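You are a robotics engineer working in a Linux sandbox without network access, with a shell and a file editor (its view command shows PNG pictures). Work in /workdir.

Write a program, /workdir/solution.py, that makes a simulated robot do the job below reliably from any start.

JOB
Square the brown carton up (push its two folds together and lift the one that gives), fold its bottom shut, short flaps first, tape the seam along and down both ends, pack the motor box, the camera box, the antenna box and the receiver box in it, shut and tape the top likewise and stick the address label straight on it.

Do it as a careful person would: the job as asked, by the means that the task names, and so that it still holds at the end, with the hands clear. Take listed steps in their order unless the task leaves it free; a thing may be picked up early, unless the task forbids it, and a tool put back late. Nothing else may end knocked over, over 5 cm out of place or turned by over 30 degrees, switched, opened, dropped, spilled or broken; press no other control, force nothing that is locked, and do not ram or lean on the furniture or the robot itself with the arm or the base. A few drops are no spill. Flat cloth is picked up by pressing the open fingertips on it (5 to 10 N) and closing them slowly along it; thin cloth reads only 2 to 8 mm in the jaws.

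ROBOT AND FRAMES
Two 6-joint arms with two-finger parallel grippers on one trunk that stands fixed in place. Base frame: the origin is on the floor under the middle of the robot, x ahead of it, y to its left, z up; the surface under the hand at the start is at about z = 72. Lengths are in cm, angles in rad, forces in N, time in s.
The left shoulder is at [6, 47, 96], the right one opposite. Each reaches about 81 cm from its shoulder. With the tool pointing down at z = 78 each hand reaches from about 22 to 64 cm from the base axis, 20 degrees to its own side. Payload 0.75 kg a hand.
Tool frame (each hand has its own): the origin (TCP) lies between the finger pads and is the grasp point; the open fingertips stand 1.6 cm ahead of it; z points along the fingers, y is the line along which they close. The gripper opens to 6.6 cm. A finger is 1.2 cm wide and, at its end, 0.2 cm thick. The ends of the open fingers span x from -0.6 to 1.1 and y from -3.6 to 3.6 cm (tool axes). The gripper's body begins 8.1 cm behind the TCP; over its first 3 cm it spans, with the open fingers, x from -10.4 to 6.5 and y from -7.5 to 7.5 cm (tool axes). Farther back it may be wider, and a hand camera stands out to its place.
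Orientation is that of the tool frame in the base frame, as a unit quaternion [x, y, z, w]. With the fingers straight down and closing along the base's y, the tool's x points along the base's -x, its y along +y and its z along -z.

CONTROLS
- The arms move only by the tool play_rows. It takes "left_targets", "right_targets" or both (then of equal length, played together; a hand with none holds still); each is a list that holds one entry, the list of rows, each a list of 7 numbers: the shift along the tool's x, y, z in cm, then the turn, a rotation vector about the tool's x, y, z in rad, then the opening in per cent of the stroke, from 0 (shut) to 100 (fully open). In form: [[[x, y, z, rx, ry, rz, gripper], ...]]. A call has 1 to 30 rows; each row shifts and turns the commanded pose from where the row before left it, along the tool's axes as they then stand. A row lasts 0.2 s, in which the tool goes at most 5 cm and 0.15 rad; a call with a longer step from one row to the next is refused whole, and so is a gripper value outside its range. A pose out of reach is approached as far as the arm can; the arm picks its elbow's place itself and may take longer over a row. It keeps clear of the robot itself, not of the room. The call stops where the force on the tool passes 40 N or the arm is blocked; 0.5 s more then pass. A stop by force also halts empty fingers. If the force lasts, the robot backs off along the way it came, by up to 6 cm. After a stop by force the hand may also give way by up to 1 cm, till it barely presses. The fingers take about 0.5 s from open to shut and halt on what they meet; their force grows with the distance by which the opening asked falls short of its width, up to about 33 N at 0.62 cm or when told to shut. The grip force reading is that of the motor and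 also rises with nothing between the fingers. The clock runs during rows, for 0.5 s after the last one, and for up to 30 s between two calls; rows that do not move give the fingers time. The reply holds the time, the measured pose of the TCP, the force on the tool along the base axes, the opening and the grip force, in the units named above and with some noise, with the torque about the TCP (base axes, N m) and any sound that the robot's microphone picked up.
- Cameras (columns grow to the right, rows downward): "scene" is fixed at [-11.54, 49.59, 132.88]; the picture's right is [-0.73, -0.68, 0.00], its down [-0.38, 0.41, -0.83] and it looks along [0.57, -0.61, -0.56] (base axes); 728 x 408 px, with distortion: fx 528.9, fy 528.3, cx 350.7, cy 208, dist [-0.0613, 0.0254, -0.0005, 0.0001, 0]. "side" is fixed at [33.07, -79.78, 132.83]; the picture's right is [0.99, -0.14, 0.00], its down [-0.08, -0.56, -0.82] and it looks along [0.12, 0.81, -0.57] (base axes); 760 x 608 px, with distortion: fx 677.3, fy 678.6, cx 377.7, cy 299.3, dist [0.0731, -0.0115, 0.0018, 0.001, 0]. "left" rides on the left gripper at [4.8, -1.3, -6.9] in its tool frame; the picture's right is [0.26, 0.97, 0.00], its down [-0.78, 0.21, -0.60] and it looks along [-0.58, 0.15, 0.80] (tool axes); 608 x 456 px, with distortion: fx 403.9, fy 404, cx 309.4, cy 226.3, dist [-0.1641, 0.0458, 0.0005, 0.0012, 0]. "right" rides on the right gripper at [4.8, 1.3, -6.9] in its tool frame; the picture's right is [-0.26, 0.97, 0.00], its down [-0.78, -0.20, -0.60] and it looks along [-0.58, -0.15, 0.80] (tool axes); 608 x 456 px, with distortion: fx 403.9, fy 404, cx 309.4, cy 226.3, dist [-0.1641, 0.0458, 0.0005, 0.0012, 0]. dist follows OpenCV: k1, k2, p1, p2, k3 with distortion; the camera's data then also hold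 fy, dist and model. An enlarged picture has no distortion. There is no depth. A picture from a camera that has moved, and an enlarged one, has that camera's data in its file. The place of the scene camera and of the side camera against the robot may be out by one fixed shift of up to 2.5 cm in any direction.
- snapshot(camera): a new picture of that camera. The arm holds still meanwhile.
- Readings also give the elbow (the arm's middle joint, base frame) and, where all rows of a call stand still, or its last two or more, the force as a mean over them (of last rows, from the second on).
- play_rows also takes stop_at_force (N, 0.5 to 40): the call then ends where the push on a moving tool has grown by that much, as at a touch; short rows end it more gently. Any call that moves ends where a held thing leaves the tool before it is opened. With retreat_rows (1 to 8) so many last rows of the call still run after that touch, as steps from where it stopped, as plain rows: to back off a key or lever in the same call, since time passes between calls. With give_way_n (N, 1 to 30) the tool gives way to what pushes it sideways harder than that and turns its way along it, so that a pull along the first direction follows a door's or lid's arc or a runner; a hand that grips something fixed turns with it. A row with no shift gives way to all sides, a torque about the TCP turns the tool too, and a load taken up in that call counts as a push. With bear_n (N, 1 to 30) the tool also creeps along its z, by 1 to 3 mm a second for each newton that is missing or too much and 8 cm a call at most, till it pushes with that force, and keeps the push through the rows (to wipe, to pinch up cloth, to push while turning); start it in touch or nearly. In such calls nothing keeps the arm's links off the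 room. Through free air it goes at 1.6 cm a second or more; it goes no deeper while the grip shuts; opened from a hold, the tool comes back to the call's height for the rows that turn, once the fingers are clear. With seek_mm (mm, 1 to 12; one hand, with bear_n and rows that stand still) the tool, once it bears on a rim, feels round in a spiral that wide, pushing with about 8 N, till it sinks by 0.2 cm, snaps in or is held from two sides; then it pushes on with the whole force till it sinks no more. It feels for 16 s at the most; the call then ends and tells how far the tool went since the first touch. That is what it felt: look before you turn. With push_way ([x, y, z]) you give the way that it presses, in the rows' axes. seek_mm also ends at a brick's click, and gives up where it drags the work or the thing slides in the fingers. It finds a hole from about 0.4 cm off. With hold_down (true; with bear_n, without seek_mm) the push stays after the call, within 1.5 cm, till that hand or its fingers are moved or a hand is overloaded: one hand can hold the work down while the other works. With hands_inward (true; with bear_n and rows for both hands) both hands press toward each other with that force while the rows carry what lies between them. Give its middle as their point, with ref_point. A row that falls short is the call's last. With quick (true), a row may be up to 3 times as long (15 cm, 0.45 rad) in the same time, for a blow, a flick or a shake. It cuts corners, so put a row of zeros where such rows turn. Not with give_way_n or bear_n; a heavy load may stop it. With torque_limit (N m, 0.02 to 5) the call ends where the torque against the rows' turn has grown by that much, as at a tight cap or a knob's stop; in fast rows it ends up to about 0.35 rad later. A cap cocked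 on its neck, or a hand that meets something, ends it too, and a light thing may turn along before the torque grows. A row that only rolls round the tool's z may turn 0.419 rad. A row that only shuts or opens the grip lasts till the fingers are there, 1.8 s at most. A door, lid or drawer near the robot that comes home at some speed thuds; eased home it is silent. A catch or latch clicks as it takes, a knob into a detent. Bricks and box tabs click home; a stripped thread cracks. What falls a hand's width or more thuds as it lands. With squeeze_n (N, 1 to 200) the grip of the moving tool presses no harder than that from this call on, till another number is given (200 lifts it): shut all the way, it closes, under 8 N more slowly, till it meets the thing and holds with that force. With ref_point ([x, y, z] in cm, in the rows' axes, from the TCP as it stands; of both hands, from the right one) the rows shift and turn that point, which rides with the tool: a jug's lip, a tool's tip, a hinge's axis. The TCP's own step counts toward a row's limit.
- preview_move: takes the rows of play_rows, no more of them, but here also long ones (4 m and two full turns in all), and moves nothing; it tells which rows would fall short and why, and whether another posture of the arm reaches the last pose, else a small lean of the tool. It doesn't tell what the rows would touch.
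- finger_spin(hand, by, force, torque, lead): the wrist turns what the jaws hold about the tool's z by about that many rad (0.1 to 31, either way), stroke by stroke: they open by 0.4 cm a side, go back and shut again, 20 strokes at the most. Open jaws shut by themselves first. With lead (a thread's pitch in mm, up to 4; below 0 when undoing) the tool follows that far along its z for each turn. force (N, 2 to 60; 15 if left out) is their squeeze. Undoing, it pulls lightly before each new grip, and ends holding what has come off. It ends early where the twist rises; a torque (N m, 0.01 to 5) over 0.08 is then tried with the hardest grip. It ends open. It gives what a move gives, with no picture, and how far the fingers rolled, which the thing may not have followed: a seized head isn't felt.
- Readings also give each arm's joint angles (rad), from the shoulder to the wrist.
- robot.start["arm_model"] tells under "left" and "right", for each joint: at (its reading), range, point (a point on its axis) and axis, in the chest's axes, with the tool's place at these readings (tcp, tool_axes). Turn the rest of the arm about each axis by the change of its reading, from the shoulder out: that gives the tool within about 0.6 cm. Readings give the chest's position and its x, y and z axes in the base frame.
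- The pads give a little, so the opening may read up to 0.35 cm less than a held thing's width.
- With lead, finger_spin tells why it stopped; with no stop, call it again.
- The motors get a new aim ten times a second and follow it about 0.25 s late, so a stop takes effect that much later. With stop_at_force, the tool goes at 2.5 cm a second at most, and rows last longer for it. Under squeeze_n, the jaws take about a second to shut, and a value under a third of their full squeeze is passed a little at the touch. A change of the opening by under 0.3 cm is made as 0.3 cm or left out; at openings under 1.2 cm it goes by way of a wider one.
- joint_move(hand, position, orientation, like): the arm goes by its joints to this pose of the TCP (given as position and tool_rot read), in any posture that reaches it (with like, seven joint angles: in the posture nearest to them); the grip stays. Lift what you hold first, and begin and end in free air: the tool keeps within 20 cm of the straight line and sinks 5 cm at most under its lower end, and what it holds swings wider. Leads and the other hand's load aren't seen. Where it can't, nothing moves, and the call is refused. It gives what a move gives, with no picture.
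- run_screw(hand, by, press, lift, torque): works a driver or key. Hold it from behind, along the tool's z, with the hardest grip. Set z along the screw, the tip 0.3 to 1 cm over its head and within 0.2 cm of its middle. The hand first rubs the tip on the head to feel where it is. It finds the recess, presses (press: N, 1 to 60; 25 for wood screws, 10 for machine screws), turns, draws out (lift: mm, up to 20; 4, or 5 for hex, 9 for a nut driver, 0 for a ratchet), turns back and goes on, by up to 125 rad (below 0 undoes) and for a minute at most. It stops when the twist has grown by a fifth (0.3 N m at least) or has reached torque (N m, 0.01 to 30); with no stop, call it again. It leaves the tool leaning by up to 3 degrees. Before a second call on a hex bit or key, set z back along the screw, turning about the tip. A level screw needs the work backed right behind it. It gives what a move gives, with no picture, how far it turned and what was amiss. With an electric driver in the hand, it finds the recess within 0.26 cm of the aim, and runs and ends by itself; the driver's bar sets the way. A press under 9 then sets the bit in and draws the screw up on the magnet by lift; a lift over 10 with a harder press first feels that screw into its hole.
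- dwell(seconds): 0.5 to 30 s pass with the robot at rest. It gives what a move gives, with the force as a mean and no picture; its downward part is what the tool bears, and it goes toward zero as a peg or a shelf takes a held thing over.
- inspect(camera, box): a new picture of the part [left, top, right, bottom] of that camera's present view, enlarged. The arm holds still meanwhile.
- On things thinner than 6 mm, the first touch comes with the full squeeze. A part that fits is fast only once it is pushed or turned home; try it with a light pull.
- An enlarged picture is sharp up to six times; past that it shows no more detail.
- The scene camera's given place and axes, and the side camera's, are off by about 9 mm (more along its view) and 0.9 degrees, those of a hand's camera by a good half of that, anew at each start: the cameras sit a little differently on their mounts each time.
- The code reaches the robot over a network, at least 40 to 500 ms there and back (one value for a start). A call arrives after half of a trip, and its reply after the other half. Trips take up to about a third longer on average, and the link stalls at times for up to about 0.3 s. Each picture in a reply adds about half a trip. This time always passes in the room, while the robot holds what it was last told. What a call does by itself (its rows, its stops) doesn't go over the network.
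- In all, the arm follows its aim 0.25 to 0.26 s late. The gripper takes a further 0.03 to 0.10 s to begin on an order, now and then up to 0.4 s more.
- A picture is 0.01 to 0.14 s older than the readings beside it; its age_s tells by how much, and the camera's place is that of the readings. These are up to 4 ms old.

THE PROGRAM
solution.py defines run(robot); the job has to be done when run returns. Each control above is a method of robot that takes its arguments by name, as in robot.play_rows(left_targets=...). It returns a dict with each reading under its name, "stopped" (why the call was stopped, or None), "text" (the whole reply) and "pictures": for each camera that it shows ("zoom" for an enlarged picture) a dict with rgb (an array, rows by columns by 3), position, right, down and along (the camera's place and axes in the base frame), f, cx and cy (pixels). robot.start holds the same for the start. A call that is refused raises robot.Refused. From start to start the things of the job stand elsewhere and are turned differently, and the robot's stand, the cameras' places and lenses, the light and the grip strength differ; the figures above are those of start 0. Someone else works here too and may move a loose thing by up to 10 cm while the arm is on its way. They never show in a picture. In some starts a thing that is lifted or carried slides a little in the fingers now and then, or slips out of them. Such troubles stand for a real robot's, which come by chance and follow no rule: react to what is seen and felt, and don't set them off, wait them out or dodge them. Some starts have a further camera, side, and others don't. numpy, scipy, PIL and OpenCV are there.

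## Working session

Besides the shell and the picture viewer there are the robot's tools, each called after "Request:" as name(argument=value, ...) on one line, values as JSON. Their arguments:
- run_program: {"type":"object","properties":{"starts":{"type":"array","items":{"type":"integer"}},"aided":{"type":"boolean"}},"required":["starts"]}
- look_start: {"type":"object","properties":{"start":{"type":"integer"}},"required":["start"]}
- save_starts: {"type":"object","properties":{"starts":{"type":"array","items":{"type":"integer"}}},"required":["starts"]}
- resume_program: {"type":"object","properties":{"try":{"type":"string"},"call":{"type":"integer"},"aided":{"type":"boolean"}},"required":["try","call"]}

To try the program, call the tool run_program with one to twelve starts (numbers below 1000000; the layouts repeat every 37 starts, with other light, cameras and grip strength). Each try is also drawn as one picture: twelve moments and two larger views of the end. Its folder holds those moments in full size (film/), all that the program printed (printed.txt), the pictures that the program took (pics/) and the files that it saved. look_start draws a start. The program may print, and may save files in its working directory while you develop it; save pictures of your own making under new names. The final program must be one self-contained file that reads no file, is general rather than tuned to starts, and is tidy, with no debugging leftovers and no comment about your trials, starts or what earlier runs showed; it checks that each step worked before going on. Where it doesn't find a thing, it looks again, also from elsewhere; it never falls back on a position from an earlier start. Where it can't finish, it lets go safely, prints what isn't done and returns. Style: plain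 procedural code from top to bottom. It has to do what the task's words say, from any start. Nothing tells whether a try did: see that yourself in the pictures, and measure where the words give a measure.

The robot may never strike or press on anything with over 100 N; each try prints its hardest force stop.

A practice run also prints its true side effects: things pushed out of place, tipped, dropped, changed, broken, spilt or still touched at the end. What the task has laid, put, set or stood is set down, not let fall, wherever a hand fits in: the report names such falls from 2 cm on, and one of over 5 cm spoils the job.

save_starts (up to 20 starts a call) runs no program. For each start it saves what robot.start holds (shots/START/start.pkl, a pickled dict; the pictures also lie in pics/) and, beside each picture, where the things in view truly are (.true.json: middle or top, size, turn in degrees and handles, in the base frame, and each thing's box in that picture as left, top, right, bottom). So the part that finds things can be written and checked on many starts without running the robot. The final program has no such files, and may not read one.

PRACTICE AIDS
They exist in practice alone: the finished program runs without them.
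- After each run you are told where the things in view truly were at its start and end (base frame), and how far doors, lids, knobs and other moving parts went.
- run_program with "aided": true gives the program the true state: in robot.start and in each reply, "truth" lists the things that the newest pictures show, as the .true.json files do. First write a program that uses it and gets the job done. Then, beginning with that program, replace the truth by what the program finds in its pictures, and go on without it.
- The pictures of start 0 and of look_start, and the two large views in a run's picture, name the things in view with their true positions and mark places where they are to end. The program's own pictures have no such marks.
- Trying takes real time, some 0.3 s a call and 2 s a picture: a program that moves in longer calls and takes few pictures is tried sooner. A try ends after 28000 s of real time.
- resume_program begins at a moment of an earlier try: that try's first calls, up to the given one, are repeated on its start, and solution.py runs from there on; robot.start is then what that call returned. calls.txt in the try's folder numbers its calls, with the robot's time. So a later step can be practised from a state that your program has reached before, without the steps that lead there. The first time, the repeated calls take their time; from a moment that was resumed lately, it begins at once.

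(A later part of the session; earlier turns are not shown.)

```bash
cd /workdir; cat src/4_find.py src/9c_job.py src/9_tape.py; cat dev/harness.py; cat dev/r dev/lg
```

```text
# ---------------------------------------------------------------- looking

SIGHT = {hand: frame(vec(-0.43, -0.12 * SIDE[hand], 0.9), Y) for hand in HANDS}
SURVEY = {
    "left": [(0.78, 0.15, 1.3, 0.42, 1.1, 1.03), (0.77, 0.53, 0.82, 0.11, 1.68, 0.44), (0.65, 0.6, 1.08, 0.06, 1.23, -0.9),
             (0.86, 0.19, 1.18, -0.58, 1.79, -1.64), (0.99, 0.34, 1.65, -1.13, 1.08, -0.97), (0.91, 0.19, 1.77, -0.53, 0.74, -0.89),
             (-0.03, 0.02, 1.83, 0.98, 1.67, 0.28), (-0.45, 0.14, 2.23, 1.61, 1.62, 0.32)],
    "right": [(0.82, 0.2, 1.48, -0.1, 1.56, 1.27), (0.21, 0.03, 1.75, 0.89, 1.37, 1.0), (-0.14, 0.06, 1.6, 1.15, 1.26, 1.27),
              (-0.36, 0.51, 1.62, 1.42, 1.83, 0.97), (-0.44, 0.07, 1.52, 0.26, 2.0, -0.37), (0.16, 0.02, 2.07, 0.86, 1.04, -0.89),
              (0.74, 0.12, 1.47, -0.1, 1.21, -0.61), (0.64, 0.59, 0.84, 0.22, 1.54, -0.29)]}


def viewpoint(hand, point, far, around, used, line):
    """The nearest free posture from which a hand's camera sees a point, not close to the places used before.

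    Where a line is given, the camera looks along it from its own end if it can.
    """
    options = []
    for slope, azimuth, roll in itertools.product((48, 60, 72), range(0, 360, 30), range(0, 360, 30)):
        eye = point + far * (cos(slope) * heading(azimuth) + sin(slope) * Z)
        tool = frame(point - eye, heading(roll + 15)) @ SIGHT[hand].T
        q = inverse(hand, eye - tool @ LENS[hand], tool)
        if q is not None and ease(hand, q) > 0.2 and abs(q[3]) < 2 and all(norm(eye - other) > far / 2 for other in used):
            askew = 0.01 * abs(slope - 60) if line is None else 0.05 * slope + 0.04 * abs(wrap(azimuth - bearing(SIDE[hand] * line)))
            options.append((effort(q, ARM[hand]["q"]) + askew, eye, q))
    other_arm = cKDTree(np.vstack(body(OTHER[hand], around, OPEN)))
    for _, eye, q in sorted(options, key=lambda option: option[0]):
        sight = np.linspace(point, eye, 12)
        if (room(hand, q, OPEN) > 3 and other_arm.query(np.vstack(body(hand, q, OPEN) + [sight[4:]]))[0].min() > 5.5
                and gap(sight[2:], ("carton", "gun")) > 1):
            return q, eye
    return None, None


def locate(name, find, hands, point, far, line=None):
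    """Look at a point with some hands' cameras till `find` makes out the thing, each time from elsewhere and farther off."""
    used, views = [], []
    for more in (0, 6, 14, 20):
        postures = {hand: ARM[hand]["q"] if hand in hands or busy(hand) else REST for hand in HANDS}
        ready = []
        for hand in hands:
            q, eye = viewpoint(hand, point, far + more, postures[OTHER[hand]], used, line)
            if q is not None:
                postures[hand], ready, used = q, ready + [hand], used + [eye]
        travel({hand: (q, OPEN) for hand, q in postures.items() if not busy(hand)})
        views = [view for view in views if view["hand"] not in ready] + [picture(hand) for hand in ready]
        if views and find(views, 12 + more):
            return views
    raise Trouble(f"the {name} is not to be seen")


def look_round():
    """Calibrate the arms from pictures all round the table and find the things in them."""
    WORLD["unseen"] = [block((50, 0, TABLE), np.eye(3), (80, 200, 22)), block((80, 0, TABLE), np.eye(3), (36, 200, 56))]
    views = []
    for order in (1, -1):
        for postures in list(zip(*SURVEY.values()))[::order]:
            travel({hand: (np.array(q) - (0, 0.1 * (order < 0), 0, 0, 0, 0), OPEN) for hand, q in zip(HANDS, postures)})
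            views += [picture(hand) for hand in HANDS]
        points = calibrate(views)
        if points is not None:
            break
    else:
        raise Trouble("the pictures do not show enough to calibrate the arms")
    searches = {"label": (find_label, "left", vec(55, 16, LABEL_HEIGHT), 22), "gun": (find_gun, "right", vec(50, -55, TABLE), 22),
                "flat carton": (find_flat_carton, "right", vec(44, -22, TABLE), 22)}
    searches.update({name: (partial(find_box, name), "left", vec(43, 12, TABLE), 32) for name in BOXES})
    for name, (find, hand, middle, radius) in searches.items():
        if not find(views, middle, radius):
            locate(name, lambda views, _: find(views, middle, radius), [hand], middle, 42)
    del WORLD["unseen"]
    WORLD["leaflet"] = [find_leaflet(points)]




# ---------------------------------------------------------------- the job

def back_off(hand):
    """Take a hand a little way out of where it is, by the first straight move that is in reach."""
    tip, tool = aim(hand)
    for way in (unit(Z - tool[:, 2]), Z, -tool[:, 2], unit(shoulder(hand) + 20 * Z - tip)):
        if straight(hand, ARM[hand]["q"], [(tip, tool, 0, NONE), (tip + 10 * way, tool, 0, NONE)], [6]):
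            return go(hand, tip + 10 * way, speed=1.5)


def note_loss(hand):
    """Where a thing has left a hand, expect it below that hand."""
    name, tip = ARM[hand]["holds"][0], pose(hand)[0]
    if name in BOXES:
        JOB[name] = vec(*tip[:2], DECK if tip[0] < DECK_FRONT else TABLE), 0
    ARM[hand].update(load=None, holds=None, point=NONE)


def let_go():
    """Take the pressure off, back both hands away and put down what they hold."""
    for hand in HANDS:
        if ARM[hand]["holds"] and width(hand) < 1.5:
            note_loss(hand)
    loose = {hand: at(opening=min(width(hand) + 2, OPEN) if ARM[hand]["load"] is None else None, push=NONE) for hand in HANDS}
    move(loose, loose, loose)
    for hand in HANDS:
        back_off(hand)
    for hand in HANDS:
        if ARM[hand]["holds"] == ("gun",):
            lay_gun_down()
        elif ARM[hand]["holds"]:
            put_on_deck(hand)


def attempt(step, *args):
    """Do a step; where it goes wrong, get the hands clear and begin it again."""
    for tries_left in (3, 2, 1, 0):
        try:
            return step(*args)
        except (Trouble, LINK["robot"].Refused) as trouble:
            print(f"{step.__name__.replace('_', ' ')}: {trouble}")
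            if step is not let_go:
                attempt(let_go)
            if not tries_left:
                raise Trouble(trouble) from None


def make_room():
    attempt(look_round)
    JOB["gun home"] = JOB["gun"]
    while names := [name for name in BOXES if JOB[name][0][2] == TABLE]:
        attempt(park_box, max(names, key=lambda name: best_grasp(name, JOB[name])[0]))


def put_carton_up():
    attempt(open_up)
    choose_bench()
    attempt(stand_up)


def tape_seam():
    attempt(tape_half)
    swap_ends()
    attempt(tape_half)


def pack_boxes():
    attempt(turn_over)
    for name in PACKING:
        attempt(pack_box, name)


def run(robot):
    connect(robot)
    shut = partial(attempt, fold_flaps)
    steps = [("finding the things", make_room), ("squaring the carton up", put_carton_up), ("folding its bottom shut", shut),
             ("taping the bottom", tape_seam), ("packing the boxes", pack_boxes), ("shutting the top", shut),
             ("taping the top", tape_seam), ("sticking the label on", partial(attempt, stick_label))]
    try:
        while steps:
            steps[0][1]()
            del steps[0]
        attempt(travel, {hand: (REST, OPEN) for hand in HANDS})
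    except Trouble as trouble:
        print(f"Stopped, because {trouble}. Not done: {', '.join(name for name, _ in steps) or 'going to rest'}.")
# ---------------------------------------------------------------- taping

GRASP, NOSE, ROLLER = vec(-7.7, -1.6, -0.3), vec(15.4, -1.6, -2.4), vec(14.4, -5.05, 0)
HANDLE = np.vstack([point + 0.5 * (CIRCLE * cos(slope) + Z * sin(slope)) for slope in (-90, -45, 0, 45, 90)
                    for point in corners(block((-8.55, -1.6, 0), np.eye(3), (11.6, 1.1, 2.4)))]
                   + [corners(block((-2.2, -1.6, 0), np.eye(3), (0.5, 3.2, 4)))])


def locate_gun():
    middle = JOB["gun"][0]
    return locate("tape gun", lambda views, radius: find_gun(views, middle, radius), ["right"], middle, 36)


def gun_arc(place, angle=0, tilt=0, slide=0):
    """The hand on the handle, with the fingers tilted toward the gun's nose, while the gun stands on that at an angle.

    While it is still low, a gun that lies far away slides to where the arm can stand it upright.
    """
    axes = turn(Z, place[1])
    nose = place[0] + axes @ NOSE
    nose = nose - axes[:, 0] * min(angle / 28, 1) * max(0, norm((nose - shoulder("right"))[:2]) - 53)
    return nose + axes @ turn(Y, angle) @ (GRASP - slide * X - NOSE), axes @ turn(Y, -tilt) @ frame(-Z, Y)


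def hung_gun(swivel, slide, depth):
    """The gun's origin and axes in the tool's axes; at a swivel of 0 it is in line with the fingers."""
    axes = turn(Y, swivel) @ np.column_stack([Z, Y, -X])
    return depth * X - axes @ (GRASP - slide * X), axes


def note_gun(*hung):
    origin, axes = hung_gun(*hung)
    load = np.vstack([middle + skin(-half, half, 2) @ axes.T for middle, _, half in gun_parts(origin, axes)])
    ARM["right"].update(load=load, holds=("gun",), point=origin + axes @ ROLLER)
    JOB["hung"] = hung


def take_gun():
    """Take the gun by its handle and lift it in a light grip, so that it swivels till it hangs from the fingers."""
    views = locate_gun()
    tip, tool = gun_arc(JOB["gun"])
    reach({"right": at(tip + 7 * Z, tool, 4.5)})
    seen = JOB["gun"][0]
    if not find_gun(views + [picture("right")], seen, 3) or norm(JOB["gun"][0] - seen) > 2:
        raise Trouble("the tape gun is no longer where it was")
    tip, tool = gun_arc(JOB["gun"])
    go("right", tip + 3.5 * Z, tool)
    settle("right")
    go("right", tip, speed=1.2)
    squeeze("right", 8)
    check_gun()
    note_gun(-2, 0.8, 0.9)
    WORLD.pop("gun", None)
    move(*[{"right": at(*gun_arc(JOB["gun"], angle, angle / 11))} for angle in range(10, 91, 10)], speed=1.5)
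    shift("right", 0.8 * Z)
    squeeze("right", 200)
    shift("right", 4 * Z - 3 * heading(JOB["gun"][1]), speed=1.5)
    check_gun()


def measure_gun():
    """See by the outline of its handle how the gun hangs between the fingers."""
    check_gun()
    view, (tip, tool) = picture("right"), pose("right")
    view["hidden"][:] = False
    red = (tint(view, "red") > 0.3) & (np.linalg.norm((shade(view) - ARM["right"]["white"])[..., :2], axis=-1) > 0.4)
    count, patches, stats, _ = cv2.connectedComponentsWithStats(cv2.erode(red.astype(np.uint8), None))
    if count < 2:
        raise Trouble("the tape gun's handle is not to be seen")
    patch = cv2.dilate((patches == 1 + stats[1:, cv2.CC_STAT_AREA].argmax()).astype(np.uint8), None)
    view["handle"] = cv2.fillConvexPoly(np.full(red.shape, -1, np.float32), cv2.convexHull(cv2.findNonZero(patch)), 1)

    def model(swivel, slide, depth, aside):
        origin, axes = hung_gun(swivel, slide, depth)
        return [("handle", [tip + (origin + aside * Y + HANDLE @ axes.T) @ tool.T])]

    (swivel, slide, depth, _), quality = fit([view], model, (*JOB["hung"], 0), (2, 0.4, 0.3, 0.2))
    print('   hung', vec(swivel, slide, depth, quality))
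    if quality < 0.7 or not -11 < swivel < 12:
        raise Trouble("the tape gun does not hang as it should")
    note_gun(swivel, slide + 0.6, depth - 0.5)


def check_gun():
    if not 1.5 < width("right") < 3:
        raise Trouble("the right hand does not hold the tape gun")


def lay_gun_down():
    """Stand the gun on its nose where it came from and lower its handle."""
    home, (swivel, slide, _) = JOB["gun home"], JOB["hung"]
    arc = [gun_arc(home, 58 * share, (32 + swivel) * share, slide) for share in np.linspace(1, 0, 7)]
    reach({"right": at(arc[0][0] + 6 * Z, arc[0][1])})
    move(*[{"right": at(*target)} for target in arc], speed=1.3)
    release("right", 4.5)
    shift("right", 8 * Z)
    JOB["gun"], WORLD["gun"] = home, gun_parts(home[0], turn(Z, home[1]))


def roller_pose(point, u, lean):
    """The right hand's pose that puts the middle of the roller at a point, with the gun leaning along u."""
    axes = turn(np.cross(Z, u), lean) @ np.column_stack([-Z, -u, np.cross(Z, u)])
    tool = axes @ hung_gun(*JOB["hung"])[1].T
    return point - tool @ ARM["right"]["point"], tool


def run_tape(top, u):
    """Roll tape from the middle of the seam over the right end, down it and up again to press it on, and cut it off."""
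    def roller(along, rise, lean, push=NONE):
        return {"right": at(*roller_pose(top + along * u + rise * Z, u, lean), push=push)}

    reach(roller(24, 5, 10))
    measure_gun()
    move(roller(6, 5, 25), roller(-2, 3, 25))
    settle("right")
    move(*[roller(-2, 0.6, 25, -4 * Z)] * 2, speed=0.5); see('down')
    (tip, tool), (swivel, slide, depth) = pose("right"), JOB["hung"]
    note_gun(swivel, slide + ((tip + tool @ ARM["right"]["point"] - top)[2] - 1.2) / cos(25), depth)
    move(roller(-2, 1.2, 25, -7 * Z))
    move(roller(9, 1.2, 33, -7 * Z), speed=0.8); see('edge')
    move(roller(11, 1.1, 38, -3 * Z), roller(13.2, 0.8, 46), roller(14, -2.8, 62), speed=0.8, swing=0.06)
    move(roller(12.5, -2.8, 62, -3 * u), {**roller(11.5, -2.8, 62, -7 * u), "left": at(push=3 * u - 20 * Z)}, speed=0.4); see('w2')
    move(roller(11.5, -5, 62, -7 * u), speed=0.4); see('tab')
    move(roller(11.5, 0.8, 62, -7 * u), speed=0.4); see('up')
    move({**roller(14, 1.2, 62), "left": at(push=-16 * Z)}, roller(14, -5.6, 62), speed=0.8)
    move(*[roller(12.5 + out, -5.6, lean, -3 * u) for out, lean in ((0, 62), (0, 50), (0.05, 40), (0.5, 30))], speed=1.2, swing=0.06)
    move(roller(22, -5.6, 30), speed=0.8); see('off')
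    move(roller(22, 3, 20))


def shows_tape(top, u, view):
    """Whether the right half of the seam and the end below it differ in colour from the card on both sides."""
    v, colours = np.cross(Z, u), shade(view)[..., :2]
    colours[view["hidden"][::2, ::2]] = np.nan
    for middle, way in [(top + along * u, u) for along in (0, 5, 9)] + [(top + LENGTH / 2 * u - down * Z, 0.5 * Z) for down in (1.6, 3.4)]:
        patch = middle + np.stack(np.meshgrid(*[np.linspace(-1, 1, 7)] * 2), -1) @ (way, v)
        pixels = [(project(view, patch + across * v) / 2).astype(np.float32) for across in (0, -5.3, 5.3)]
        strip, *sides = (np.median(cv2.remap(colours, where, None, cv2.INTER_NEAREST, borderValue=(np.nan,) * 2), axis=(0, 1)) for where in pixels)
        contrasts = [norm(strip - side) for side in sides if np.isfinite(strip - side).all()]
        print('   contrast', np.round(contrasts, 2))
        if min(contrasts, default=0) < 0.045:
            return False
    return (view["eye"] - top) @ u > LENGTH / 2 + 6


def tape_half():
    """Tape the right half of the seam and down the right end."""
    middle, u = centre_carton(*FLAPS)
    top = middle + 5.5 * Z
    hold_flaps(top, u)
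    take_gun()
    run_tape(top, u)
    lift_off("left", 5 * Z)
    lay_gun_down()
    locate("tape", lambda views, _: shows_tape(top, u, views[0]), ["right"], top + 6 * u, 34, u)


# ================= development harness
import pickle, time, traceback
np.set_printoptions(precision=2,suppress=True,linewidth=200)
DEV=dict(T={},n=0,views=[],fresh={},t0=time.time())
def _note(r):
    DEV['fresh']={t['name']:t for t in r.get('truth') or []}
    for n,t in DEV['fresh'].items(): DEV['T'][n]=dict(t,at=r.get('time_s',LINK.get('reply',{}).get('time_s',0)))
class Spy:
    def __init__(s,robot): s.robot=robot; s.start=robot.start; s.Refused=robot.Refused; _note(robot.start)
    def __getattr__(s,name):
        f=getattr(s.robot,name)
        def g(**k):
            DEV['n']+=1; r=f(**k); _note(r)
            for l in r.get('text','').split('\n'):
                if l.startswith('heard'): print('     ',r.get('time_s'),l[:90])
            if r.get('stopped'): print('     ',r['time_s'],'STOP',r['stopped'])
            return r
        return g
_picture=picture
def picture(hand):
    v=_picture(hand)
    d={k:x for k,x in v.items() if k in('hand','lens','read','eye','axes','arms')}
    d.update(jpg=cv2.imencode('.png',v['rgb'])[1],hid=np.packbits(v['hidden']),truth=dict(DEV['T']),fresh=list(DEV['fresh']),t=LINK['reply']['time_s'],n=DEV['n'],
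             q={h:read_joints(h) for h in HANDS},w={h:width(h) for h in HANDS},ARM={h:dict(ARM[h]) for h in HANDS},WORLD=dict(WORLD),tag=DEV.get('tag'),job={k:x for k,x in JOB.items()})
    pickle.dump(d,open('view_%04d.pkl'%DEV['n'],'wb'))
    return v
def checkpoint(name):
    pickle.dump(dict(ARM=ARM,WORLD=WORLD,JOB=JOB,reply={k:v for k,v in LINK['reply'].items() if k!='pictures'},n=DEV['n'],T=DEV['T']),open(f'ck_{name}.pkl','wb'))
    print(f'CHECKPOINT {name} call {DEV["n"]} t={LINK["reply"]["time_s"]} real={time.time()-DEV["t0"]:.0f}')
def restore(robot,path):
    c=pickle.load(open('/workdir/runs/'+path,'rb')); WORLD.clear(); ARM.update(c['ARM']); WORLD.update(c['WORLD']); JOB.update(c['JOB']); DEV.update(n=c['n'],T=c['T'])
    LINK.update(robot=Spy(robot),reply=c['reply'],heard=[]); k=JOB.get('carton',{})
    for h in HANDS: ARM[h].setdefault('holds',None)
    d=max(norm(np.subtract(robot.start[h+'_position'],c['reply'][h+'_position'])) for h in HANDS)
    if d>1: raise SystemExit('REPLAY DIVERGED %.1f'%d)
    if 'short' in k: k.update(left=k['short'],right=k.pop('short'),near=k['long'],far=k.pop('long'))
def show(tag,*hs):
    r=LINK['reply']
    for h in hs or HANDS:
        p=pose(h)[0]; print(f"   {tag} t={r['time_s']} {h[0]} p={p.round(1)} p-aim={p-aim(h)[0]} lag={(lag(h)*1000).round().astype(int)} F={np.round(r[h+'_contact_force'])} w={width(h)}")
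def spy(cam='scene'):
    LINK['robot'].snapshot(camera=cam)
def angles():
    T=DEV['T']; ab={'left':'L','right':'R','front':'F','back':'B','bottom':'b','top':'t','wall':'W','flap':''}; now=LINK['reply']['time_s']
    c=T.get('brown carton',{})
    print('   carton',c.get('centre'),c.get('yaw'),c.get('tilt'),' '.join(''.join(ab[w] for w in n.split()[2:])+('=%g' if t['at']>=now-0.5 else '~%g')%t['now'] for n,t in sorted(T.items()) if 'now' in t and n.startswith('brown') and ('top' if JOB['carton']['under'] else 'bottom') in n))
def now(): return LINK['reply']['time_s']
def _watch(fn,key,truth,period,off=lambda t:0,dyaw=0):
    f=globals()[fn]
    def g(*a):
        t0=time.process_time(); ok=f(*a); k=key or a[0]; t=DEV['T'].get(truth or k)
        if not ok: print('    ',now(),fn,k,'NOT FOUND q=%.2f'%DEV.get('q',9))
        elif t: print('    ',now(),k,'err',(JOB[k][0]-t['centre']-off(t))[:2].round(1),'yaw %.1f'%wrap(JOB[k][1]-t['yaw']-dyaw,90 if k=='motor box' else period),'q=%.2f'%DEV.get('q',9),'cpu %.1f'%(time.process_time()-t0),'' if (truth or k) in DEV['fresh'] else '(old)')
        return ok
    globals()[fn]=g
_fit=fit
def fit(*a,**k):
    r=_fit(*a,**k); DEV['q']=r[1]; return r
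_watch('find_box',None,None,180); _watch('find_flat_carton','flat carton','brown carton',360,lambda t:7.6*heading(t['yaw']))
_watch('find_label','label','address label',360,dyaw=90); _watch('find_gun','gun','red tape gun',360)
_fc=find_carton
def find_carton(*a):
    t0=time.process_time(); ok=_fc(*a); c=JOB['carton']; t=DEV['T'].get('brown carton'); m,ax=carton_frame(c); e=''
    if t and 'brown carton' in DEV['fresh']:
        fronts=[m+sg*(BREADTH/2-0.18)*(ax@heading(c['shear'])) for sg in(1,-1)]; e=min((f-t['centre'] for f in fronts),key=norm).round(1); e=f"err {e} yaw {wrap(c['yaw']-t['yaw'],180):.1f}"
    print('    ',now(),'carton','' if ok else 'NOT FOUND',' '.join('%s %.1f'%(k,c[k]) for k in('x','y','yaw')),*('%s%.0f'%(k[0].upper(),c[k]) for k in a[0]),e,'q=%.2f cpu %.1f'%(DEV['q'],time.process_time()-t0)); return ok
MOCK=__import__('os').getcwd()=='/tmp/mock'
_print=print; _log=open('log.txt','w',buffering=1); DEV.update(depth=0,seen={},skip=None,troubles=[],stop=None,ck=None)
def print(*a,**k):
    _print(*a,file=_log,**k)
    if MOCK or DEV.get('loud'): _print(*a)
_run,_attempt,_connect=run,attempt,connect
class Enough(Exception): pass
def attempt(step,*a):
    if DEV['depth'] or step is let_go: return _attempt(_noting(step),*a) if step is not let_go else _attempt(step,*a)
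    n=step.__name__; DEV['seen'][n]=DEV['seen'].get(n,0)+1; tag=n+str(DEV['seen'][n])
    if DEV['skip']:
        if DEV['skip']!=tag and not (n=='park_box' and DEV['skip'].startswith(n)): return
        DEV['skip']=None; restore(LINK['robot'].robot,DEV['ck'])
    elif DEV['stop']==tag: raise Enough()
    else: checkpoint(tag)
    DEV['depth']+=1; DEV['step']=tag
    try: return _attempt(_noting(step),*a)
    finally:
        DEV['depth']-=1
        if 'carton' in JOB and not MOCK: angles()
def _noting(step):
    def f(*a):
        try: return step(*a)
        except (Trouble,LINK['robot'].Refused) as e:
            tb=traceback.extract_tb(e.__traceback__); DEV['troubles'].append('%s@%d %s: %s'%(DEV['step'],DEV['n'],'>'.join(x.name for x in tb[2:5]),str(e)[:60]))
            print('TROUBLE',now(),'call',DEV['n'],' > '.join('%s:%d'%(x.name,x.lineno) for x in tb[1:]),e)
            if not MOCK: spy(); show('at')
            raise
    f.__name__=step.__name__; return f
def connect(robot):
    if DEV['ck']: restore(robot,DEV['ck'])
    else: _connect(Spy(robot))
def whole(robot,ck=None,stop=None):
    DEV.update(ck=ck,skip=ck and ck.split('/ck_')[1][:-4],stop=stop); _run(robot); checkpoint('end')
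def run(robot):
    try: main(robot)
    except Enough: checkpoint(DEV['stop'])
    except Exception:
        e=traceback.format_exc(); print(e); _print(e[-500:])
    _print('END',DEV.get('step'),'t',LINK['reply']['time_s'],'calls',DEV['n'],'real %.0f'%(time.time()-DEV['t0']),*['\n '+t for t in DEV['troubles'][:6]])
if __import__('os').getcwd()=='/tmp/mock':
    def locate(name,find,hands,point,far,line=None):
        postures={hand: ARM[hand]["q"] if hand in hands or busy(hand) else REST for hand in HANDS}
        for hand in hands:
            q,eye=viewpoint(hand,point,far,postures[OTHER[hand]],[],line)
            if q is None: print('MOCK: no viewpoint',name,hand)
            else: postures[hand]=q
        travel({hand: (q, OPEN) for hand, q in postures.items() if not busy(hand)})
        if name=='carton' and JOB.get('carton',{}).get('shear',0)>80: set_carton(shear=90)
        return []
    def settle(*a,**k): pass
    def learn(hand): pass
    def spy(cam=0): pass
    def angles(): pass
    def check_hold(*a): pass
def true_carton():
    t=DEV['T']['brown carton']; c=JOB['carton']; m,ax=carton_frame(c); yaw=c['yaw']+wrap(t['yaw']-c['yaw'],180); u=heading(yaw); v=np.cross(Z,u)
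    return min((np.array(t['centre'])+sg*7.65*v for sg in(1,-1)),key=lambda p:norm(p-m)),u,v
def see(tag):
    spy(); t=DEV['T']['red tape gun']; c=np.array(t['centre']); d=c-t['handles'][0]; tip,tool=pose('right'); old='' if 'red tape gun' in DEV['fresh'] else 'OLD'
    if 'hung' in JOB and ARM['right']['load'] is not None:
        gz=unit(np.cross(d,tool[:,1])); gx=turn(gz,-10.3)@unit(d); gy=np.cross(gz,gx); P=c+14.4*gx-5.05*gy; l=gx@tool; s=''
        if 'carton' in JOB: M,u,v=true_carton(); r=P-M-5.5*Z; s='uvz %s'%vec(r@u,r@v,r[2]).round(1)
        print('  %s t=%s roller'%(tag,now()),s,'swivel %.1f (%.1f) play %.1f'%(np.degrees(np.arctan2(l[0],l[2])),JOB['hung'][0],np.degrees(np.arcsin(l[1]))),'off model',((P-tip)@tool-ARM['right']['point']).round(1),'F',np.round(LINK['reply']['right_contact_force']),'w',width('right'),'grip',LINK['reply']['right_grasp_force'],old)
    else: print('  ',tag,'gun',t['centre'],t['yaw'],t.get('tilt'),old)
def tapes():
    for n,t in DEV['T'].items():
        if 'tape' in n and n!='red tape gun': print('   TAPE',{k:x for k,x in t.items() if k!='box'})
if __import__('os').getcwd()=='/tmp/mock':
    def find_gun(*a): return True
    def find_box(*a): return True
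    def find_label(*a): return True
    def picture(h): return None
    def measure_gun(): note_gun(float(__import__('os').environ.get('SW',-6)),1.8,0.9)
    def check_gun(): pass
    def see(t): pass
    def pose(hand): return aim(hand)
def log():
    if __import__('os').getcwd()=='/tmp/mock': return
    spy(); M,u,v=true_carton(); print('   M',M,'yaw %.0f'%bearing(u),'tilt',DEV['T']['brown carton']['tilt'],*[f"{h[0]} uvz={((pose(h)[0]-M)@np.column_stack([u,v,Z])).round(1)} err={(pose(h)[0]-aim(h)[0]).round(1)}" for h in HANDS])
def gunlog(tag):
    if __import__('os').getcwd()=='/tmp/mock': return
    spy(); t=DEV['T']['red tape gun']; tip,tool=pose('right'); print('  ',tag,'handle in tool',((np.array(t['handles'][0])-tip)@tool).round(1),'centre',((np.array(t['centre'])-tip)@tool).round(1),'c',t['centre'],'yaw',t['yaw'],'tilt',t.get('tilt'),'w',width('right'),'err',(tip-aim('right')[0]).round(1),'F',np.round(LINK['reply']['right_contact_force']),'' if 'red tape gun' in DEV['fresh'] else 'OLD')
def boxes():
    if __import__('os').getcwd()=='/tmp/mock': return
    M,u,v=true_carton()
    for n in BOXES:
        t=DEV['T'][n]; print('   ',n,((np.array(t['centre'])-M)@np.column_stack([u,v,Z])+(0,0,M[2]-BOXES[n][1][2]/2)).round(1),'yaw %.0f'%wrap(t['yaw']-bearing(u),180),'tilt',t.get('tilt'),'' if n in DEV['fresh'] else 'OLD',end=';')
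    print()
def lab(tag):
    if __import__('os').getcwd()=='/tmp/mock': return
    spy(); t=DEV['T']['address label']; M,u,v=true_carton(); ax=np.column_stack([u,v,Z])
    print('   label',tag,((np.array(t['centre'])-M)@ax).round(1),'askew %.0f'%wrap(t['yaw']+90-bearing(u),180),'tilt',t.get('tilt'),t.get('foot_top_z'),'left tip',((pose('left')[0]-M)@ax).round(1),'M',M.round(1),'' if 'address label' in DEV['fresh'] else 'OLD')
if __import__('os').getcwd()=='/tmp/mock':
    def sees_laid_label(slope): JOB["laid"]=label_place(JOB["pinch"][0]),0; return True
    def agreement(*a): return 1,1
def twlog(tag,plan):
    if __import__('os').getcwd()=='/tmp/mock': return
    spy(); t=DEV['T']['brown carton']; u=heading(t['yaw']); d=lambda f:f('left')[0]-f('right')[0]; m=lambda f:(f('left')[0]+f('right')[0])/2
    print('   tw',tag,'plan %.1f'%plan,'true-plan %.1f'%wrap(t['yaw']-plan,180),'hands-aim %.1f'%wrap(bearing(d(pose))-bearing(d(aim))),'span %.1f'%(norm(d(pose))-norm(d(aim))),'mid err',(m(pose)-m(aim)).round(1),'mid',m(pose).round(1),'true',(t['centre']+7.65*np.cross(u,Z)).round(1))
def flog(tag):
    if MOCK: return
    spy(); M,u,v=true_carton(); print('  ',tag,*[f"{h[0]} err={((pose(h)[0]-aim(h)[0])@np.column_stack([u,v,Z])).round(1)}" for h in HANDS],end=''); angles()
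_play=play
def play(tracks,**o):
    k=DEV.get('film')
    if not k or MOCK or o: return _play(tracks,**o)
    n=max(len(t) for t in tracks.values())
    for i in range(0,n,k):
        _play({h:t[i:i+k] or t[-1:] for h,t in tracks.items()}); spy(); T=DEV['T']; c=T['brown carton']
        print('   film',DEV['n'],c['centre'],c['yaw'],c['tilt'],'S',T.get('brown carton right wall',{}).get('now'),*[f"{h[0]} {pose(h)[0].round(1)} e{(pose(h)[0]-aim(h)[0]).round(1)}" for h in HANDS])
def filmed(name,k):
    f=globals()[name]
    def g(*a,**kw):
        DEV['film']=k
        try: return f(*a,**kw)
        finally: DEV['film']=0
    g.__name__=name; globals()[name]=g
_travel=travel
def travel(g):
    k=DEV.get('film'); DEV['film']=0
    try: return _travel(g)
    finally: DEV['film']=k
_settle=settle
def settle(*a,**kw):
    k=DEV.get('film'); DEV['film']=0
    try: return _settle(*a,**kw)
    finally: DEV['film']=k
#!/bin/bash
# r [ck [stop]] : build the whole-job dev version; FILM="name:rows ..." films steps
cd /workdir; python3 - "$@" > dev/m0.py <<'P'
import sys,os
a=sys.argv[1:]+['','']
print("def main(robot):")
for f in os.environ.get('FILM','').split(): print("    filmed(%r,%s)"%tuple(f.split(':')))
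print("    DEV['loud']=%r; whole(robot,%r,%r)"%(bool(os.environ.get('LOUD')),a[0] if a[0] not in('','-') else None,a[1] or None))
P
dev/mk dev/m0.py
#!/bin/bash
# lg RUN [from [to]] : compact log
f=$(ls -d /workdir/runs/$1*)/log.txt
awk -v a="${2:-CHECKPOINT}" -v b="${3:-NEVERMATCH}" '$0~a&&!on{on=1} on&&$0~b{exit} on' $f | grep -v "^   at t=" | sed -E 's/^ +//; s/ +/ /g; s/ cpu [0-9.]+//' | cut -c1-${W:-170}
```

```bash
cd /workdir; for s in 7 2; do echo == $s; W=200 dev/lg 117_start$s "CHECKPOINT open_up1" "CHECKPOINT tape_half1" | head -50; done
```

```text
== 7
CHECKPOINT open_up1 call 80 t=167.4 real=170
172.1 flat carton err [0.6 0.6] yaw -0.1 q=0.95 
186.8 flat carton err [0.4 0.5] yaw -0.3 q=0.95 
carton [37.2, -15.4, 72.2] -89.0 0 Bb~0 Fb~0.1 Lb=0.2 Rb=0
CHECKPOINT stand_up1 call 108 t=220.5 real=221
225.4 carton x 37.8 y -15.3 yaw -89.4 S25 err [ 0.6 -0.1 -0.1] yaw -0.4 q=0.95
263.3 carton x 37.9 y -14.8 yaw -89.8 S89 err [ 0.4 0.7 -0. ] yaw 0.2 q=0.94
span 22.53277048984859
span 22.46264500500139
carton [34.6, -11.4, 72.2] -94.0 0 Bb=0 Fb~0.1 Lb=0.2 Rb=0
CHECKPOINT fold_flaps1 call 133 t=286.4 real=278
289.9 carton x 36.0 y -11.0 yaw -90.4 N-6 R60 F0 L60 err [-6.2 0.4 12.5] yaw 3.6 q=0.79
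60 l err=[-1.1 2.1 -0.1] r err=[-0.5 -1. -0.8] carton [34.6, -11.4, 72.2] -94.0 0 Bb=0 Fb~0.1 Lb=0.2 Rb=0
60 l err=[-1.5 2.5 -0.5] r err=[-0.3 -1.3 -1. ] carton [34.6, -11.4, 72.2] -94.0 0 Bb=0 Fb~0.1 Lb=0.2 Rb=0
60 l err=[-1.6 2.2 -1.3] r err=[-0.3 -1.2 -1.2] carton [34.6, -11.4, 72.2] -94.0 0 Bb=0 Fb~0.1 Lb=0.2 Rb=0
60 l err=[-1.1 1.5 -1.5] r err=[-0. -1. -1.3] carton [34.6, -11.4, 72.2] -94.0 0 Bb=0 Fb~0.1 Lb=0.2 Rb=0
320.5 carton x 31.3 y -10.9 yaw -93.0 N27 R78 F-93 L60 err [ 4.3 0.1 12.5] yaw 1.0 q=0.84
tw eased plan 90.0 true-plan 4.0 hands-aim -0.3 span -0.7 mid err [0.1 0.1 0.3] mid [37.1 -9.9 88. ] true [ 27.9 -10.3 72.2]
345.5 carton x 32.4 y -9.6 yaw -85.7 N33 R72 F-93 L84 err [ 4.5 0.7 12.5] yaw 0.3 q=0.85
tw eased plan 90.0 true-plan 4.0 hands-aim -1.4 span -0.3 mid err [ 0.1 -0. 0. ] mid [ 37.1 -10. 87.7] true [27.1 -9.4 72.2]
369.2 carton x 31.3 y -8.3 yaw -83.0 N33 R60 F-93 L84 err [ 4.7 1. 12.5] yaw 1.0 q=0.85
tw eased plan 90.0 true-plan 0.0 hands-aim -1.3 span -0.4 mid err [0.2 0. 0.2] mid [ 37.2 -10. 87.8] true [30.4 -7.1 72.2]
394.7 carton x 34.4 y -6.4 yaw -91.2 N21 R72 F-93 L84 err [ 4.4 0.5 12.5] yaw -0.2 q=0.85
tw eased plan 90.0 true-plan -3.0 hands-aim -0.7 span -0.5 mid err [ 0.1 -0.1 0.2] mid [ 37.1 -10.1 87.8] true [29.1 -5.1 72.2]
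419.2 carton x 33.3 y -4.6 yaw -91.6 N21 R72 F-93 L84 err [ 4.8 0.4 12.5] yaw -1.6 q=0.83
tw eased plan 90.0 true-plan -1.0 hands-aim -0.4 span -0.2 mid err [-0. -0.1 0.2] mid [ 37. -10.1 87.8] true [27.6 -3.5 72.2]
442.0 carton x 32.2 y -2.8 yaw -92.1 N21 R72 F-93 L84 err [ 4.9 0.2 12.5] yaw -2.1 q=0.82
tw eased plan 90.0 true-plan -1.0 hands-aim -0.9 span -0.3 mid err [0.1 0. 0.2] mid [ 37.1 -10. 87.8] true [26.4 -2.1 72.2]
465.6 carton x 31.0 y -1.5 yaw -91.5 N27 R78 F-93 L84 err [ 4.5 0.4 12.5] yaw 0.5 q=0.85
tw eased plan 90.0 true-plan -4.0 hands-aim -0.5 span -0.1 mid err [ 0.1 -0.1 0.2] mid [ 37.1 -10.1 87.9] true [25.6 -0.1 72.2]
TROUBLE 485.2 call 228 fold_flaps:1562 > centre_carton:1470 the carton does not turn into place
fold flaps: the carton does not turn into place
495.1 carton x 30.1 y 0.1 yaw -93.8 N33 R84 F-93 L84 err [ 4.3 0.2 12.5] yaw 0.2 q=0.85
tw eased plan 90.0 true-plan -6.0 hands-aim -0.3 span -0.1 mid err [ 0.2 -0. 0.1] mid [ 37.2 -10. 87.8] true [25.1 1.4 72.2]
520.0 carton x 29.9 y 1.4 yaw -95.4 N33 R84 F-93 L84 err [ 4.5 0.1 12.5] yaw 0.6 q=0.84
tw eased plan 90.0 true-plan -7.0 hands-aim -0.2 span -0.1 mid err [ 0.1 -0.2 0. ] mid [ 37.1 -10.2 87.7] true [24.7 2.8 72.2]
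545.7 carton x 32.7 y 0.3 yaw -4.4 N81 R84 F-93 L84 err [ 0.8 6. 12.5] yaw -86.4 q=0.89
tw eased plan 90.0 true-plan -4.0 hands-aim 0.3 span 0.1 mid err [-0. 0.1 0.2] mid [37. -9.9 87.8] true [22.8 4.9 72.2]
572.7 carton x 27.3 y 7.2 yaw -93.7 N87 R84 F-93 L84 err [ 4.5 2.3 12.5] yaw 0.3 q=0.91
tw eased plan 90.0 true-plan -4.0 hands-aim -1.9 span 0.1 mid err [-0.2 -0.3 -0.6] mid [ 36.8 -10.3 87. ] true [22.7 5.7 72.2]
599.3 carton x 30.0 y 11.6 yaw -175.8 N87 R84 F-93 L84 err [ 0.8 -1.5 12.5] yaw -85.8 q=0.94
tw eased plan 192.6 true-plan 77.4 hands-aim -0.3 span -0.5 mid err [ 0. -0.1 -0. ] mid [ 39.5 -10.1 87.6] true [22. 5.5 72.2]
630.6 carton NOT FOUND x 39.5 y -10.0 yaw -167.4 N87 R84 F-93 L84 err [ 8.1 -8. 12.5] yaw -77.4 q=0.76
640.5 carton NOT FOUND x 31.6 y 4.5 yaw -259.4 N87 R60 F-93 L84 err [-5.6 -2.4 12.5] yaw 10.6 q=0.81
645.5 carton NOT FOUND x 31.6 y 4.5 yaw -259.2 N87 R60 F-93 L84 err [-5.6 -2.4 12.5] yaw 10.8 q=0.81
649.6 carton NOT FOUND x 31.6 y 4.5 yaw -259.2 N87 R60 F-93 L84 err [-5.6 -2.4 12.5] yaw 10.8 q=0.81
TROUBLE 649.6 call 305 fold_flaps:1562 > centre_carton:1464 > locate_carton:1170 > locate:986 the carton is not to be seen
fold flaps: the carton is not to be seen
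662.1 carton NOT FOUND x 31.6 y 4.5 yaw -259.2 N87 R60 F-93 L84 err [-5.6 -2.4 12.5] yaw 10.8 q=0.76
669.7 carton NOT FOUND x 31.6 y 4.5 yaw -259.2 N87 R60 F-93 L84 err [-5.6 -2.4 12.5] yaw 10.8 q=0.76
== 2
CHECKPOINT open_up1 call 83 t=160.7 real=158
165.4 flat carton err [ 0. -0.2] yaw -0.0 q=0.96 
180.5 find_flat_carton flat carton NOT FOUND q=0.96
185.7 flat carton err [-0. -0.4] yaw -0.1 q=0.95 
215.5 flat carton err [-0.1 -0.3] yaw -0.3 q=0.96 
231.5 flat carton err [ 0.2 -0.3] yaw -0.9 q=0.96 
259.8 flat carton err [-0.1 -0.3] yaw -0.7 q=0.95 
274.4 flat carton err [ 0.3 -0.4] yaw -0.3 q=0.96 
carton [38.7, -12.4, 72.2] -93.0 0 Bb~0 Fb~0.1 Lb=0 Rb=0
CHECKPOINT stand_up1 call 161 t=300.9 real=280
305.5 carton x 39.0 y -12.3 yaw -94.0 S25 err [ 0.2 -0.1 -0.1] yaw -1.0 q=0.95
342.3 carton x 39.2 y -14.7 yaw -93.9 S91 err [ 0.1 -0.4 -0. ] yaw 0.1 q=0.95
span 22.907450978817366
span 22.882829194467043
carton [26.8, -10.0, 78.1] -88.0 30 Bb=0 Fb~0.1 Lb=0 Rb=0
CHECKPOINT fold_flaps1 call 187 t=365.2 real=333
368.5 carton x 33.5 y -10.0 yaw -69.3 N-84 R42 F24 L-66 err [-0.5 -2.7 6.6] yaw 18.7 q=0.88
tw eased plan 90.0 true-plan -20.0 hands-aim -1.0 span -0.5 mid err [0.3 0.1 0. ] mid [37.3 -9.9 87.7] true [23. -4.1 77.9]
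392.2 carton x 36.8 y -10.0 yaw -93.4 N-54 R42 F18 L54 err [-1.2 -3.2 6.8] yaw 16.6 q=0.88
422.9 carton x 36.0 y -10.6 yaw -93.4 N-90 R47 F18 L95 err [-2.2 -3.8 6.8] yaw 17.6 q=0.84
454.6 carton x 36.0 y -10.3 yaw -92.7 N-90 R41 F18 L95 err [-2.4 -3.5 6.9] yaw 18.3 q=0.84
484.5 carton x 36.2 y -10.3 yaw -93.3 N-90 R41 F18 L95 err [-2.5 -3.5 6.9] yaw 17.7 q=0.84
515.1 carton x 36.3 y -10.4 yaw -92.8 N-90 R41 F18 L95 err [-2.4 -3.7 7. ] yaw 18.2 q=0.85
548.4 carton x 36.6 y -10.2 yaw -92.5 N-90 R41 F18 L95 err [-2.3 -3.8 7.1] yaw 17.5 q=0.84
TROUBLE 573.9 call 262 fold_flaps:1572 the flaps do not stay folded
fold flaps: the flaps do not stay folded
584.4 carton x 36.1 y -12.0 yaw -91.0 N-60 R53 F18 L95 err [-3. -5.7 7.1] yaw 19.0 q=0.89
tw eased plan 90.0 true-plan -29.0 hands-aim -0.0 span -0.5 mid err [0.1 0.1 0.1] mid [37.1 -9.9 87.8] true [30.3 -6.9 72.2]
604.2 carton NOT FOUND x 37.0 y -10.0 yaw -90.0 N-60 R53 F18 L95 err [ 7.6 0.6 12.5] yaw 29.0 q=0.68
613.4 carton NOT FOUND x 37.0 y -10.0 yaw -90.0 N-60 R53 F18 L95 err [ 7.6 0.6 12.5] yaw 29.0 q=0.75
618.5 carton NOT FOUND x 37.0 y -10.0 yaw -90.0 N-60 R53 F18 L95 err [ 7.6 0.6 12.5] yaw 29.0 q=0.75
622.4 carton NOT FOUND x 37.0 y -10.0 yaw -90.0 N-60 R53 F18 L95 err [ 7.6 0.6 12.5] yaw 29.0 q=0.76
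TROUBLE 622.4 call 286 fold_flaps:1562 > centre_carton:1464 > locate_carton:1170 > locate:986 the carton is not to be seen
fold flaps: the carton is not to be seen
635.9 carton NOT FOUND x 37.0 y -10.0 yaw -90.0 N-60 R53 F18 L95 err [ 7.6 0.6 12.5] yaw 29.0 q=0.72
643.2 carton x 32.4 y -12.9 yaw -49.2 N-48 R83 F84 L23 err [ 1.2 2.7 12.5] yaw 69.8 q=0.83
tw eased plan 90.0 true-plan -29.0 hands-aim -0.8 span -0.4 mid err [0.2 0.1 0.2] mid [37.2 -9.9 87.9] true [30.3 -6.9 72.2]
669.0 carton NOT FOUND x 37.0 y -10.0 yaw -90.0 N-48 R83 F84 L23 err [ 7.6 0.6 12.5] yaw 29.0 q=0.68
677.5 carton x 32.1 y -13.0 yaw -51.3 N-30 R83 F84 L17 err [ 1. 2.4 12.5] yaw 67.7 q=0.81
tw eased plan 90.0 true-plan -29.0 hands-aim 0.3 span -0.2 mid err [ 0.1 -0.1 -0.1] mid [ 37.1 -10.1 87.6] true [30.3 -6.9 72.2]
704.2 carton NOT FOUND x 37.0 y -10.0 yaw -90.0 N-30 R83 F84 L17 err [ 7.6 0.6 12.5] yaw 29.0 q=0.69
712.8 carton x 32.1 y -13.1 yaw -50.7 N-30 R83 F90 L17 err [ 1.1 2.4 12.5] yaw 68.3 q=0.81
tw eased plan 90.0 true-plan -29.0 hands-aim -0.1 span -0.1 mid err [0.2 0.1 0. ] mid [37.2 -9.9 87.7] true [30.3 -6.9 72.2]
738.1 carton NOT FOUND x 37.0 y -10.0 yaw -90.0 N-30 R83 F90 L17 err [ 7.6 0.6 12.5] yaw 29.0 q=0.68
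747.2 carton x 32.2 y -13.0 yaw -51.1 N-30 R83 F90 L17 err [ 1.1 2.4 12.5] yaw 67.9 q=0.81
tw eased plan 90.0 true-plan -29.0 hands-aim -0.2 span 0.0 mid err [0.2 0. 0.1] mid [ 37.2 -10. 87.8] true [30.3 -6.9 72.2]
773.6 carton NOT FOUND x 37.0 y -10.0 yaw -90.0 N-30 R83 F90 L17 err [ 7.6 0.6 12.5] yaw 29.0 q=0.69
783.1 carton x 32.1 y -13.1 yaw -49.5 N-24 R83 F90 L17 err [ 0.9 2.5 12.5] yaw 69.5 q=0.83
tw eased plan 90.0 true-plan -29.0 hands-aim 0.3 span -0.4 mid err [ 0. -0.1 -0.1] mid [ 37. -10.1 87.5] true [30.3 -6.9 72.2]
811.3 carton NOT FOUND x 37.0 y -10.0 yaw -90.0 N-24 R83 F90 L17 err [ 7.6 0.6 12.5] yaw 29.0 q=0.68
```

```bash
cd /workdir; for s in 9 3 1; do echo == $s; W=200 dev/lg 117_start$s "CHECKPOINT stand_up1" "CHECKPOINT tape_half1" | head -16; done; ls runs/117_start7 | head -50; ls runs/117_start7/film
```

```text
== 9
CHECKPOINT stand_up1 call 111 t=195.4 real=201
199.3 carton x 38.2 y -6.9 yaw -90.0 S24 err [-0.7 -0.2 -0.1] yaw 0.0 q=0.97
231.9 carton x 38.5 y -7.1 yaw -91.6 S91 err [-0.6 -0. -0. ] yaw 0.4 q=0.96
span 22.802325497532337
span 22.695635339225785
carton [30.6, -10.1, 84.6] -88.0 90 Bb=0 Fb=0.1 Lb=0 Rb=-0
CHECKPOINT fold_flaps1 call 135 t=252.3 real=252
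255.5 carton x 37.6 y -10.2 yaw -87.3 N0 R0 F0 L0 err [-0.6 -0.5 0.1] yaw 0.7 q=0.95
280.6 carton x 37.8 y -10.1 yaw -88.2 N0 R95 F0 L95 err [-0.5 0. 0.1] yaw 0.8 q=0.91
60 l err=[ 0.1 -0.2 -0. ] r err=[-0.1 0.1 -0.5] carton [30.5, -10.6, 84.6] -87.0 90 Bb=9.1 Fb=10 Lb=92.9 Rb=92.3
60 l err=[ 0.5 -1. 0.2] r err=[-0.1 0.2 -0.3] carton [30.2, -10.8, 84.6] -86.0 90 Bb=18.5 Fb=20.4 Lb=92.9 Rb=92.3
60 l err=[ 0.5 -1. 0.1] r err=[-0.4 -0. -0.2] carton [30.1, -10.8, 84.6] -86.0 90 Bb=35.3 Fb=36.8 Lb=92.9 Rb=92.3
60 l err=[ 0.5 -0.8 -0.2] r err=[-0.6 -0.3 -0.3] carton [30.1, -10.8, 84.6] -86.0 90 Bb=54.3 Fb=54.4 Lb=92.9 Rb=92.3
308.8 carton x 37.7 y -10.6 yaw -86.9 N27 R95 F27 L95 err [-0.4 -0.2 0.1] yaw 0.1 q=0.90
90 l err=[ 0.1 -0.1 -0.3] r err=[ 0.1 -0. -0.8] carton [30.3, -10.7, 84.6] -88.0 90 Bb=41.6 Fb=42.6 Lb=92.8 Rb=92.2
90 l err=[ 0.1 -0.1 -0.1] r err=[ 0.2 0.1 -0.6] carton [30.2, -10.7, 84.6] -88.0 90 Bb=55.3 Fb=56 Lb=92.8 Rb=92.2
== 3
CHECKPOINT stand_up1 call 107 t=183.0 real=199
187.2 carton x 39.0 y -10.5 yaw -98.2 S26 err [-0.1 -0. -0.1] yaw -1.2 q=0.96
222.1 carton x 39.3 y -10.5 yaw -98.4 S90 err [-0.3 -0.2 -0. ] yaw -0.4 q=0.97
span 22.81210058503531
span 22.79050362814626
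carton [29.0, -9.0, 84.6] -90.0 90 Bb=0 Fb=0.3 Lb=0 Rb=-0
CHECKPOINT fold_flaps1 call 132 t=243.5 real=256
246.7 carton x 36.4 y -9.1 yaw -90.1 N0 R0 F0 L0 err [-0.3 -0.1 0.1] yaw -0.1 q=0.96
273.4 carton x 36.7 y -9.0 yaw -90.0 N0 R95 F0 L95 err [-0.3 -0.3 0.1] yaw -1.0 q=0.94
60 l err=[ 0.1 -0.4 0.1] r err=[ 0. 0.2 -0.4] carton [29.2, -8.8, 84.6] -89.0 90 Bb=8.6 Fb=8.5 Lb=93.2 Rb=92.9
60 l err=[ 0.6 -1.3 0.2] r err=[ 0.1 0.5 -0.1] carton [28.7, -8.9, 84.6] -90.0 90 Bb=16.6 Fb=19.2 Lb=93.2 Rb=92.9
60 l err=[ 0.6 -1.3 -0.1] r err=[-0.1 0.3 0.2] carton [28.4, -8.9, 84.6] -90.0 90 Bb=29.3 Fb=38.8 Lb=93.2 Rb=92.9
60 l err=[ 0.7 -1. 0. ] r err=[-0.5 -0.2 0. ] carton [28.4, -8.9, 84.6] -90.0 90 Bb=52.6 Fb=57 Lb=93.2 Rb=92.9
302.2 carton x 36.5 y -9.8 yaw -90.7 N27 R95 F33 L95 err [-0.2 -0.7 0.1] yaw -0.7 q=0.93
90 l err=[-0. 0.1 0.2] r err=[-0. 0.1 -0.3] carton [28.8, -9.1, 84.6] -90.0 90 Bb=45.7 Fb=42.9 Lb=93.1 Rb=92.9
90 l err=[-0. 0. 0.] r err=[ 0.1 0. -0.3] carton [28.7, -9.1, 84.6] -90.0 90 Bb=61.5 Fb=58.1 Lb=93.1 Rb=92.9
== 1
CHECKPOINT stand_up1 call 124 t=225.2 real=234
230.1 carton x 40.6 y -7.2 yaw -91.2 S26 err [ 0.2 -0.3 -0.1] yaw -1.2 q=0.95
265.8 carton x 41.0 y -8.7 yaw -90.8 S90 err [-0. -0.3 -0. ] yaw 0.2 q=0.95
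span 22.892310785752247
span 22.916608834616714
carton [31.2, -9.7, 84.6] -88.0 90 Bb=0 Fb=0.2 Lb=0 Rb=-0
CHECKPOINT fold_flaps1 call 148 t=286.5 real=288
289.7 carton x 38.9 y -10.0 yaw -88.3 N0 R0 F0 L0 err [ 0. -0.6 0.1] yaw -0.3 q=0.94
307.1 STOP stopped in row 3 (left hand): the held thing left the tool; the commanded pose is now the measured one
319.6 carton x 39.2 y -10.0 yaw -89.0 N0 R95 F0 L95 err [ 0. -0.6 0.1] yaw -0.0 q=0.92
60 l err=[ 0.1 -0.3 -0.2] r err=[ 0. 0.2 -0.6] carton [31.4, -9.9, 84.6] -88.0 90 Bb=9 Fb=10.1 Lb=95 Rb=94.9
60 l err=[ 0.4 -0.9 -0. ] r err=[-0. 0.2 -0.4] carton [31.1, -10.1, 84.6] -88.0 90 Bb=20.1 Fb=21.3 Lb=95 Rb=94.9
60 l err=[ 0.6 -1. -0.1] r err=[-0.3 -0.2 -0.1] carton [30.7, -9.8, 84.6] -89.0 90 Bb=35.3 Fb=39 Lb=95 Rb=94.9
60 l err=[ 0.1 -0.4 -0.6] r err=[-0.6 -0.4 -0.2] carton [30.7, -9.8, 84.6] -89.0 90 Bb=52.7 Fb=62.3 Lb=95 Rb=94.9
350.0 carton x 38.7 y -10.7 yaw -88.7 N33 R95 F27 L95 err [ 0.3 -0.5 0.1] yaw 0.3 q=0.89
90 l err=[-0. 0.2 -0.3] r err=[-0.1 -0. -0.6] carton [30.7, -10.3, 84.6] -89.0 90 Bb=39.7 Fb=48.1 Lb=94.9 Rb=94.8
calls.txt
ck_end.pkl
ck_fold_flaps1.pkl
ck_look_round1.pkl
ck_open_up1.pkl
ck_park_box1.pkl
ck_park_box2.pkl
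ck_park_box3.pkl
ck_park_box4.pkl
ck_stand_up1.pkl
film
film.png
log.txt
pics
printed.txt
solution.py
view_0002.pkl
view_0003.pkl
view_0005.pkl
view_0006.pkl
view_0008.pkl
view_0009.pkl
view_0011.pkl
view_0012.pkl
view_0014.pkl
view_0015.pkl
view_0017.pkl
view_0018.pkl
view_0020.pkl
view_0021.pkl
view_0023.pkl
view_0024.pkl
view_0026.pkl
view_0028.pkl
view_0040.pkl
view_0042.pkl
view_0053.pkl
view_0055.pkl
view_0068.pkl
view_0070.pkl
view_0082.pkl
view_0083.pkl
view_0090.pkl
view_0091.pkl
view_0110.pkl
view_0111.pkl
view_0124.pkl
view_0125.pkl
view_0135.pkl
view_0136.pkl
00_0s.png
01_79s.png
02_123s.png
03_197s.png
04_301s.png
05_358s.png
06_458s.png
07_513s.png
08_619s.png
09_746s.png
10_857s.png
11_943s.png
```

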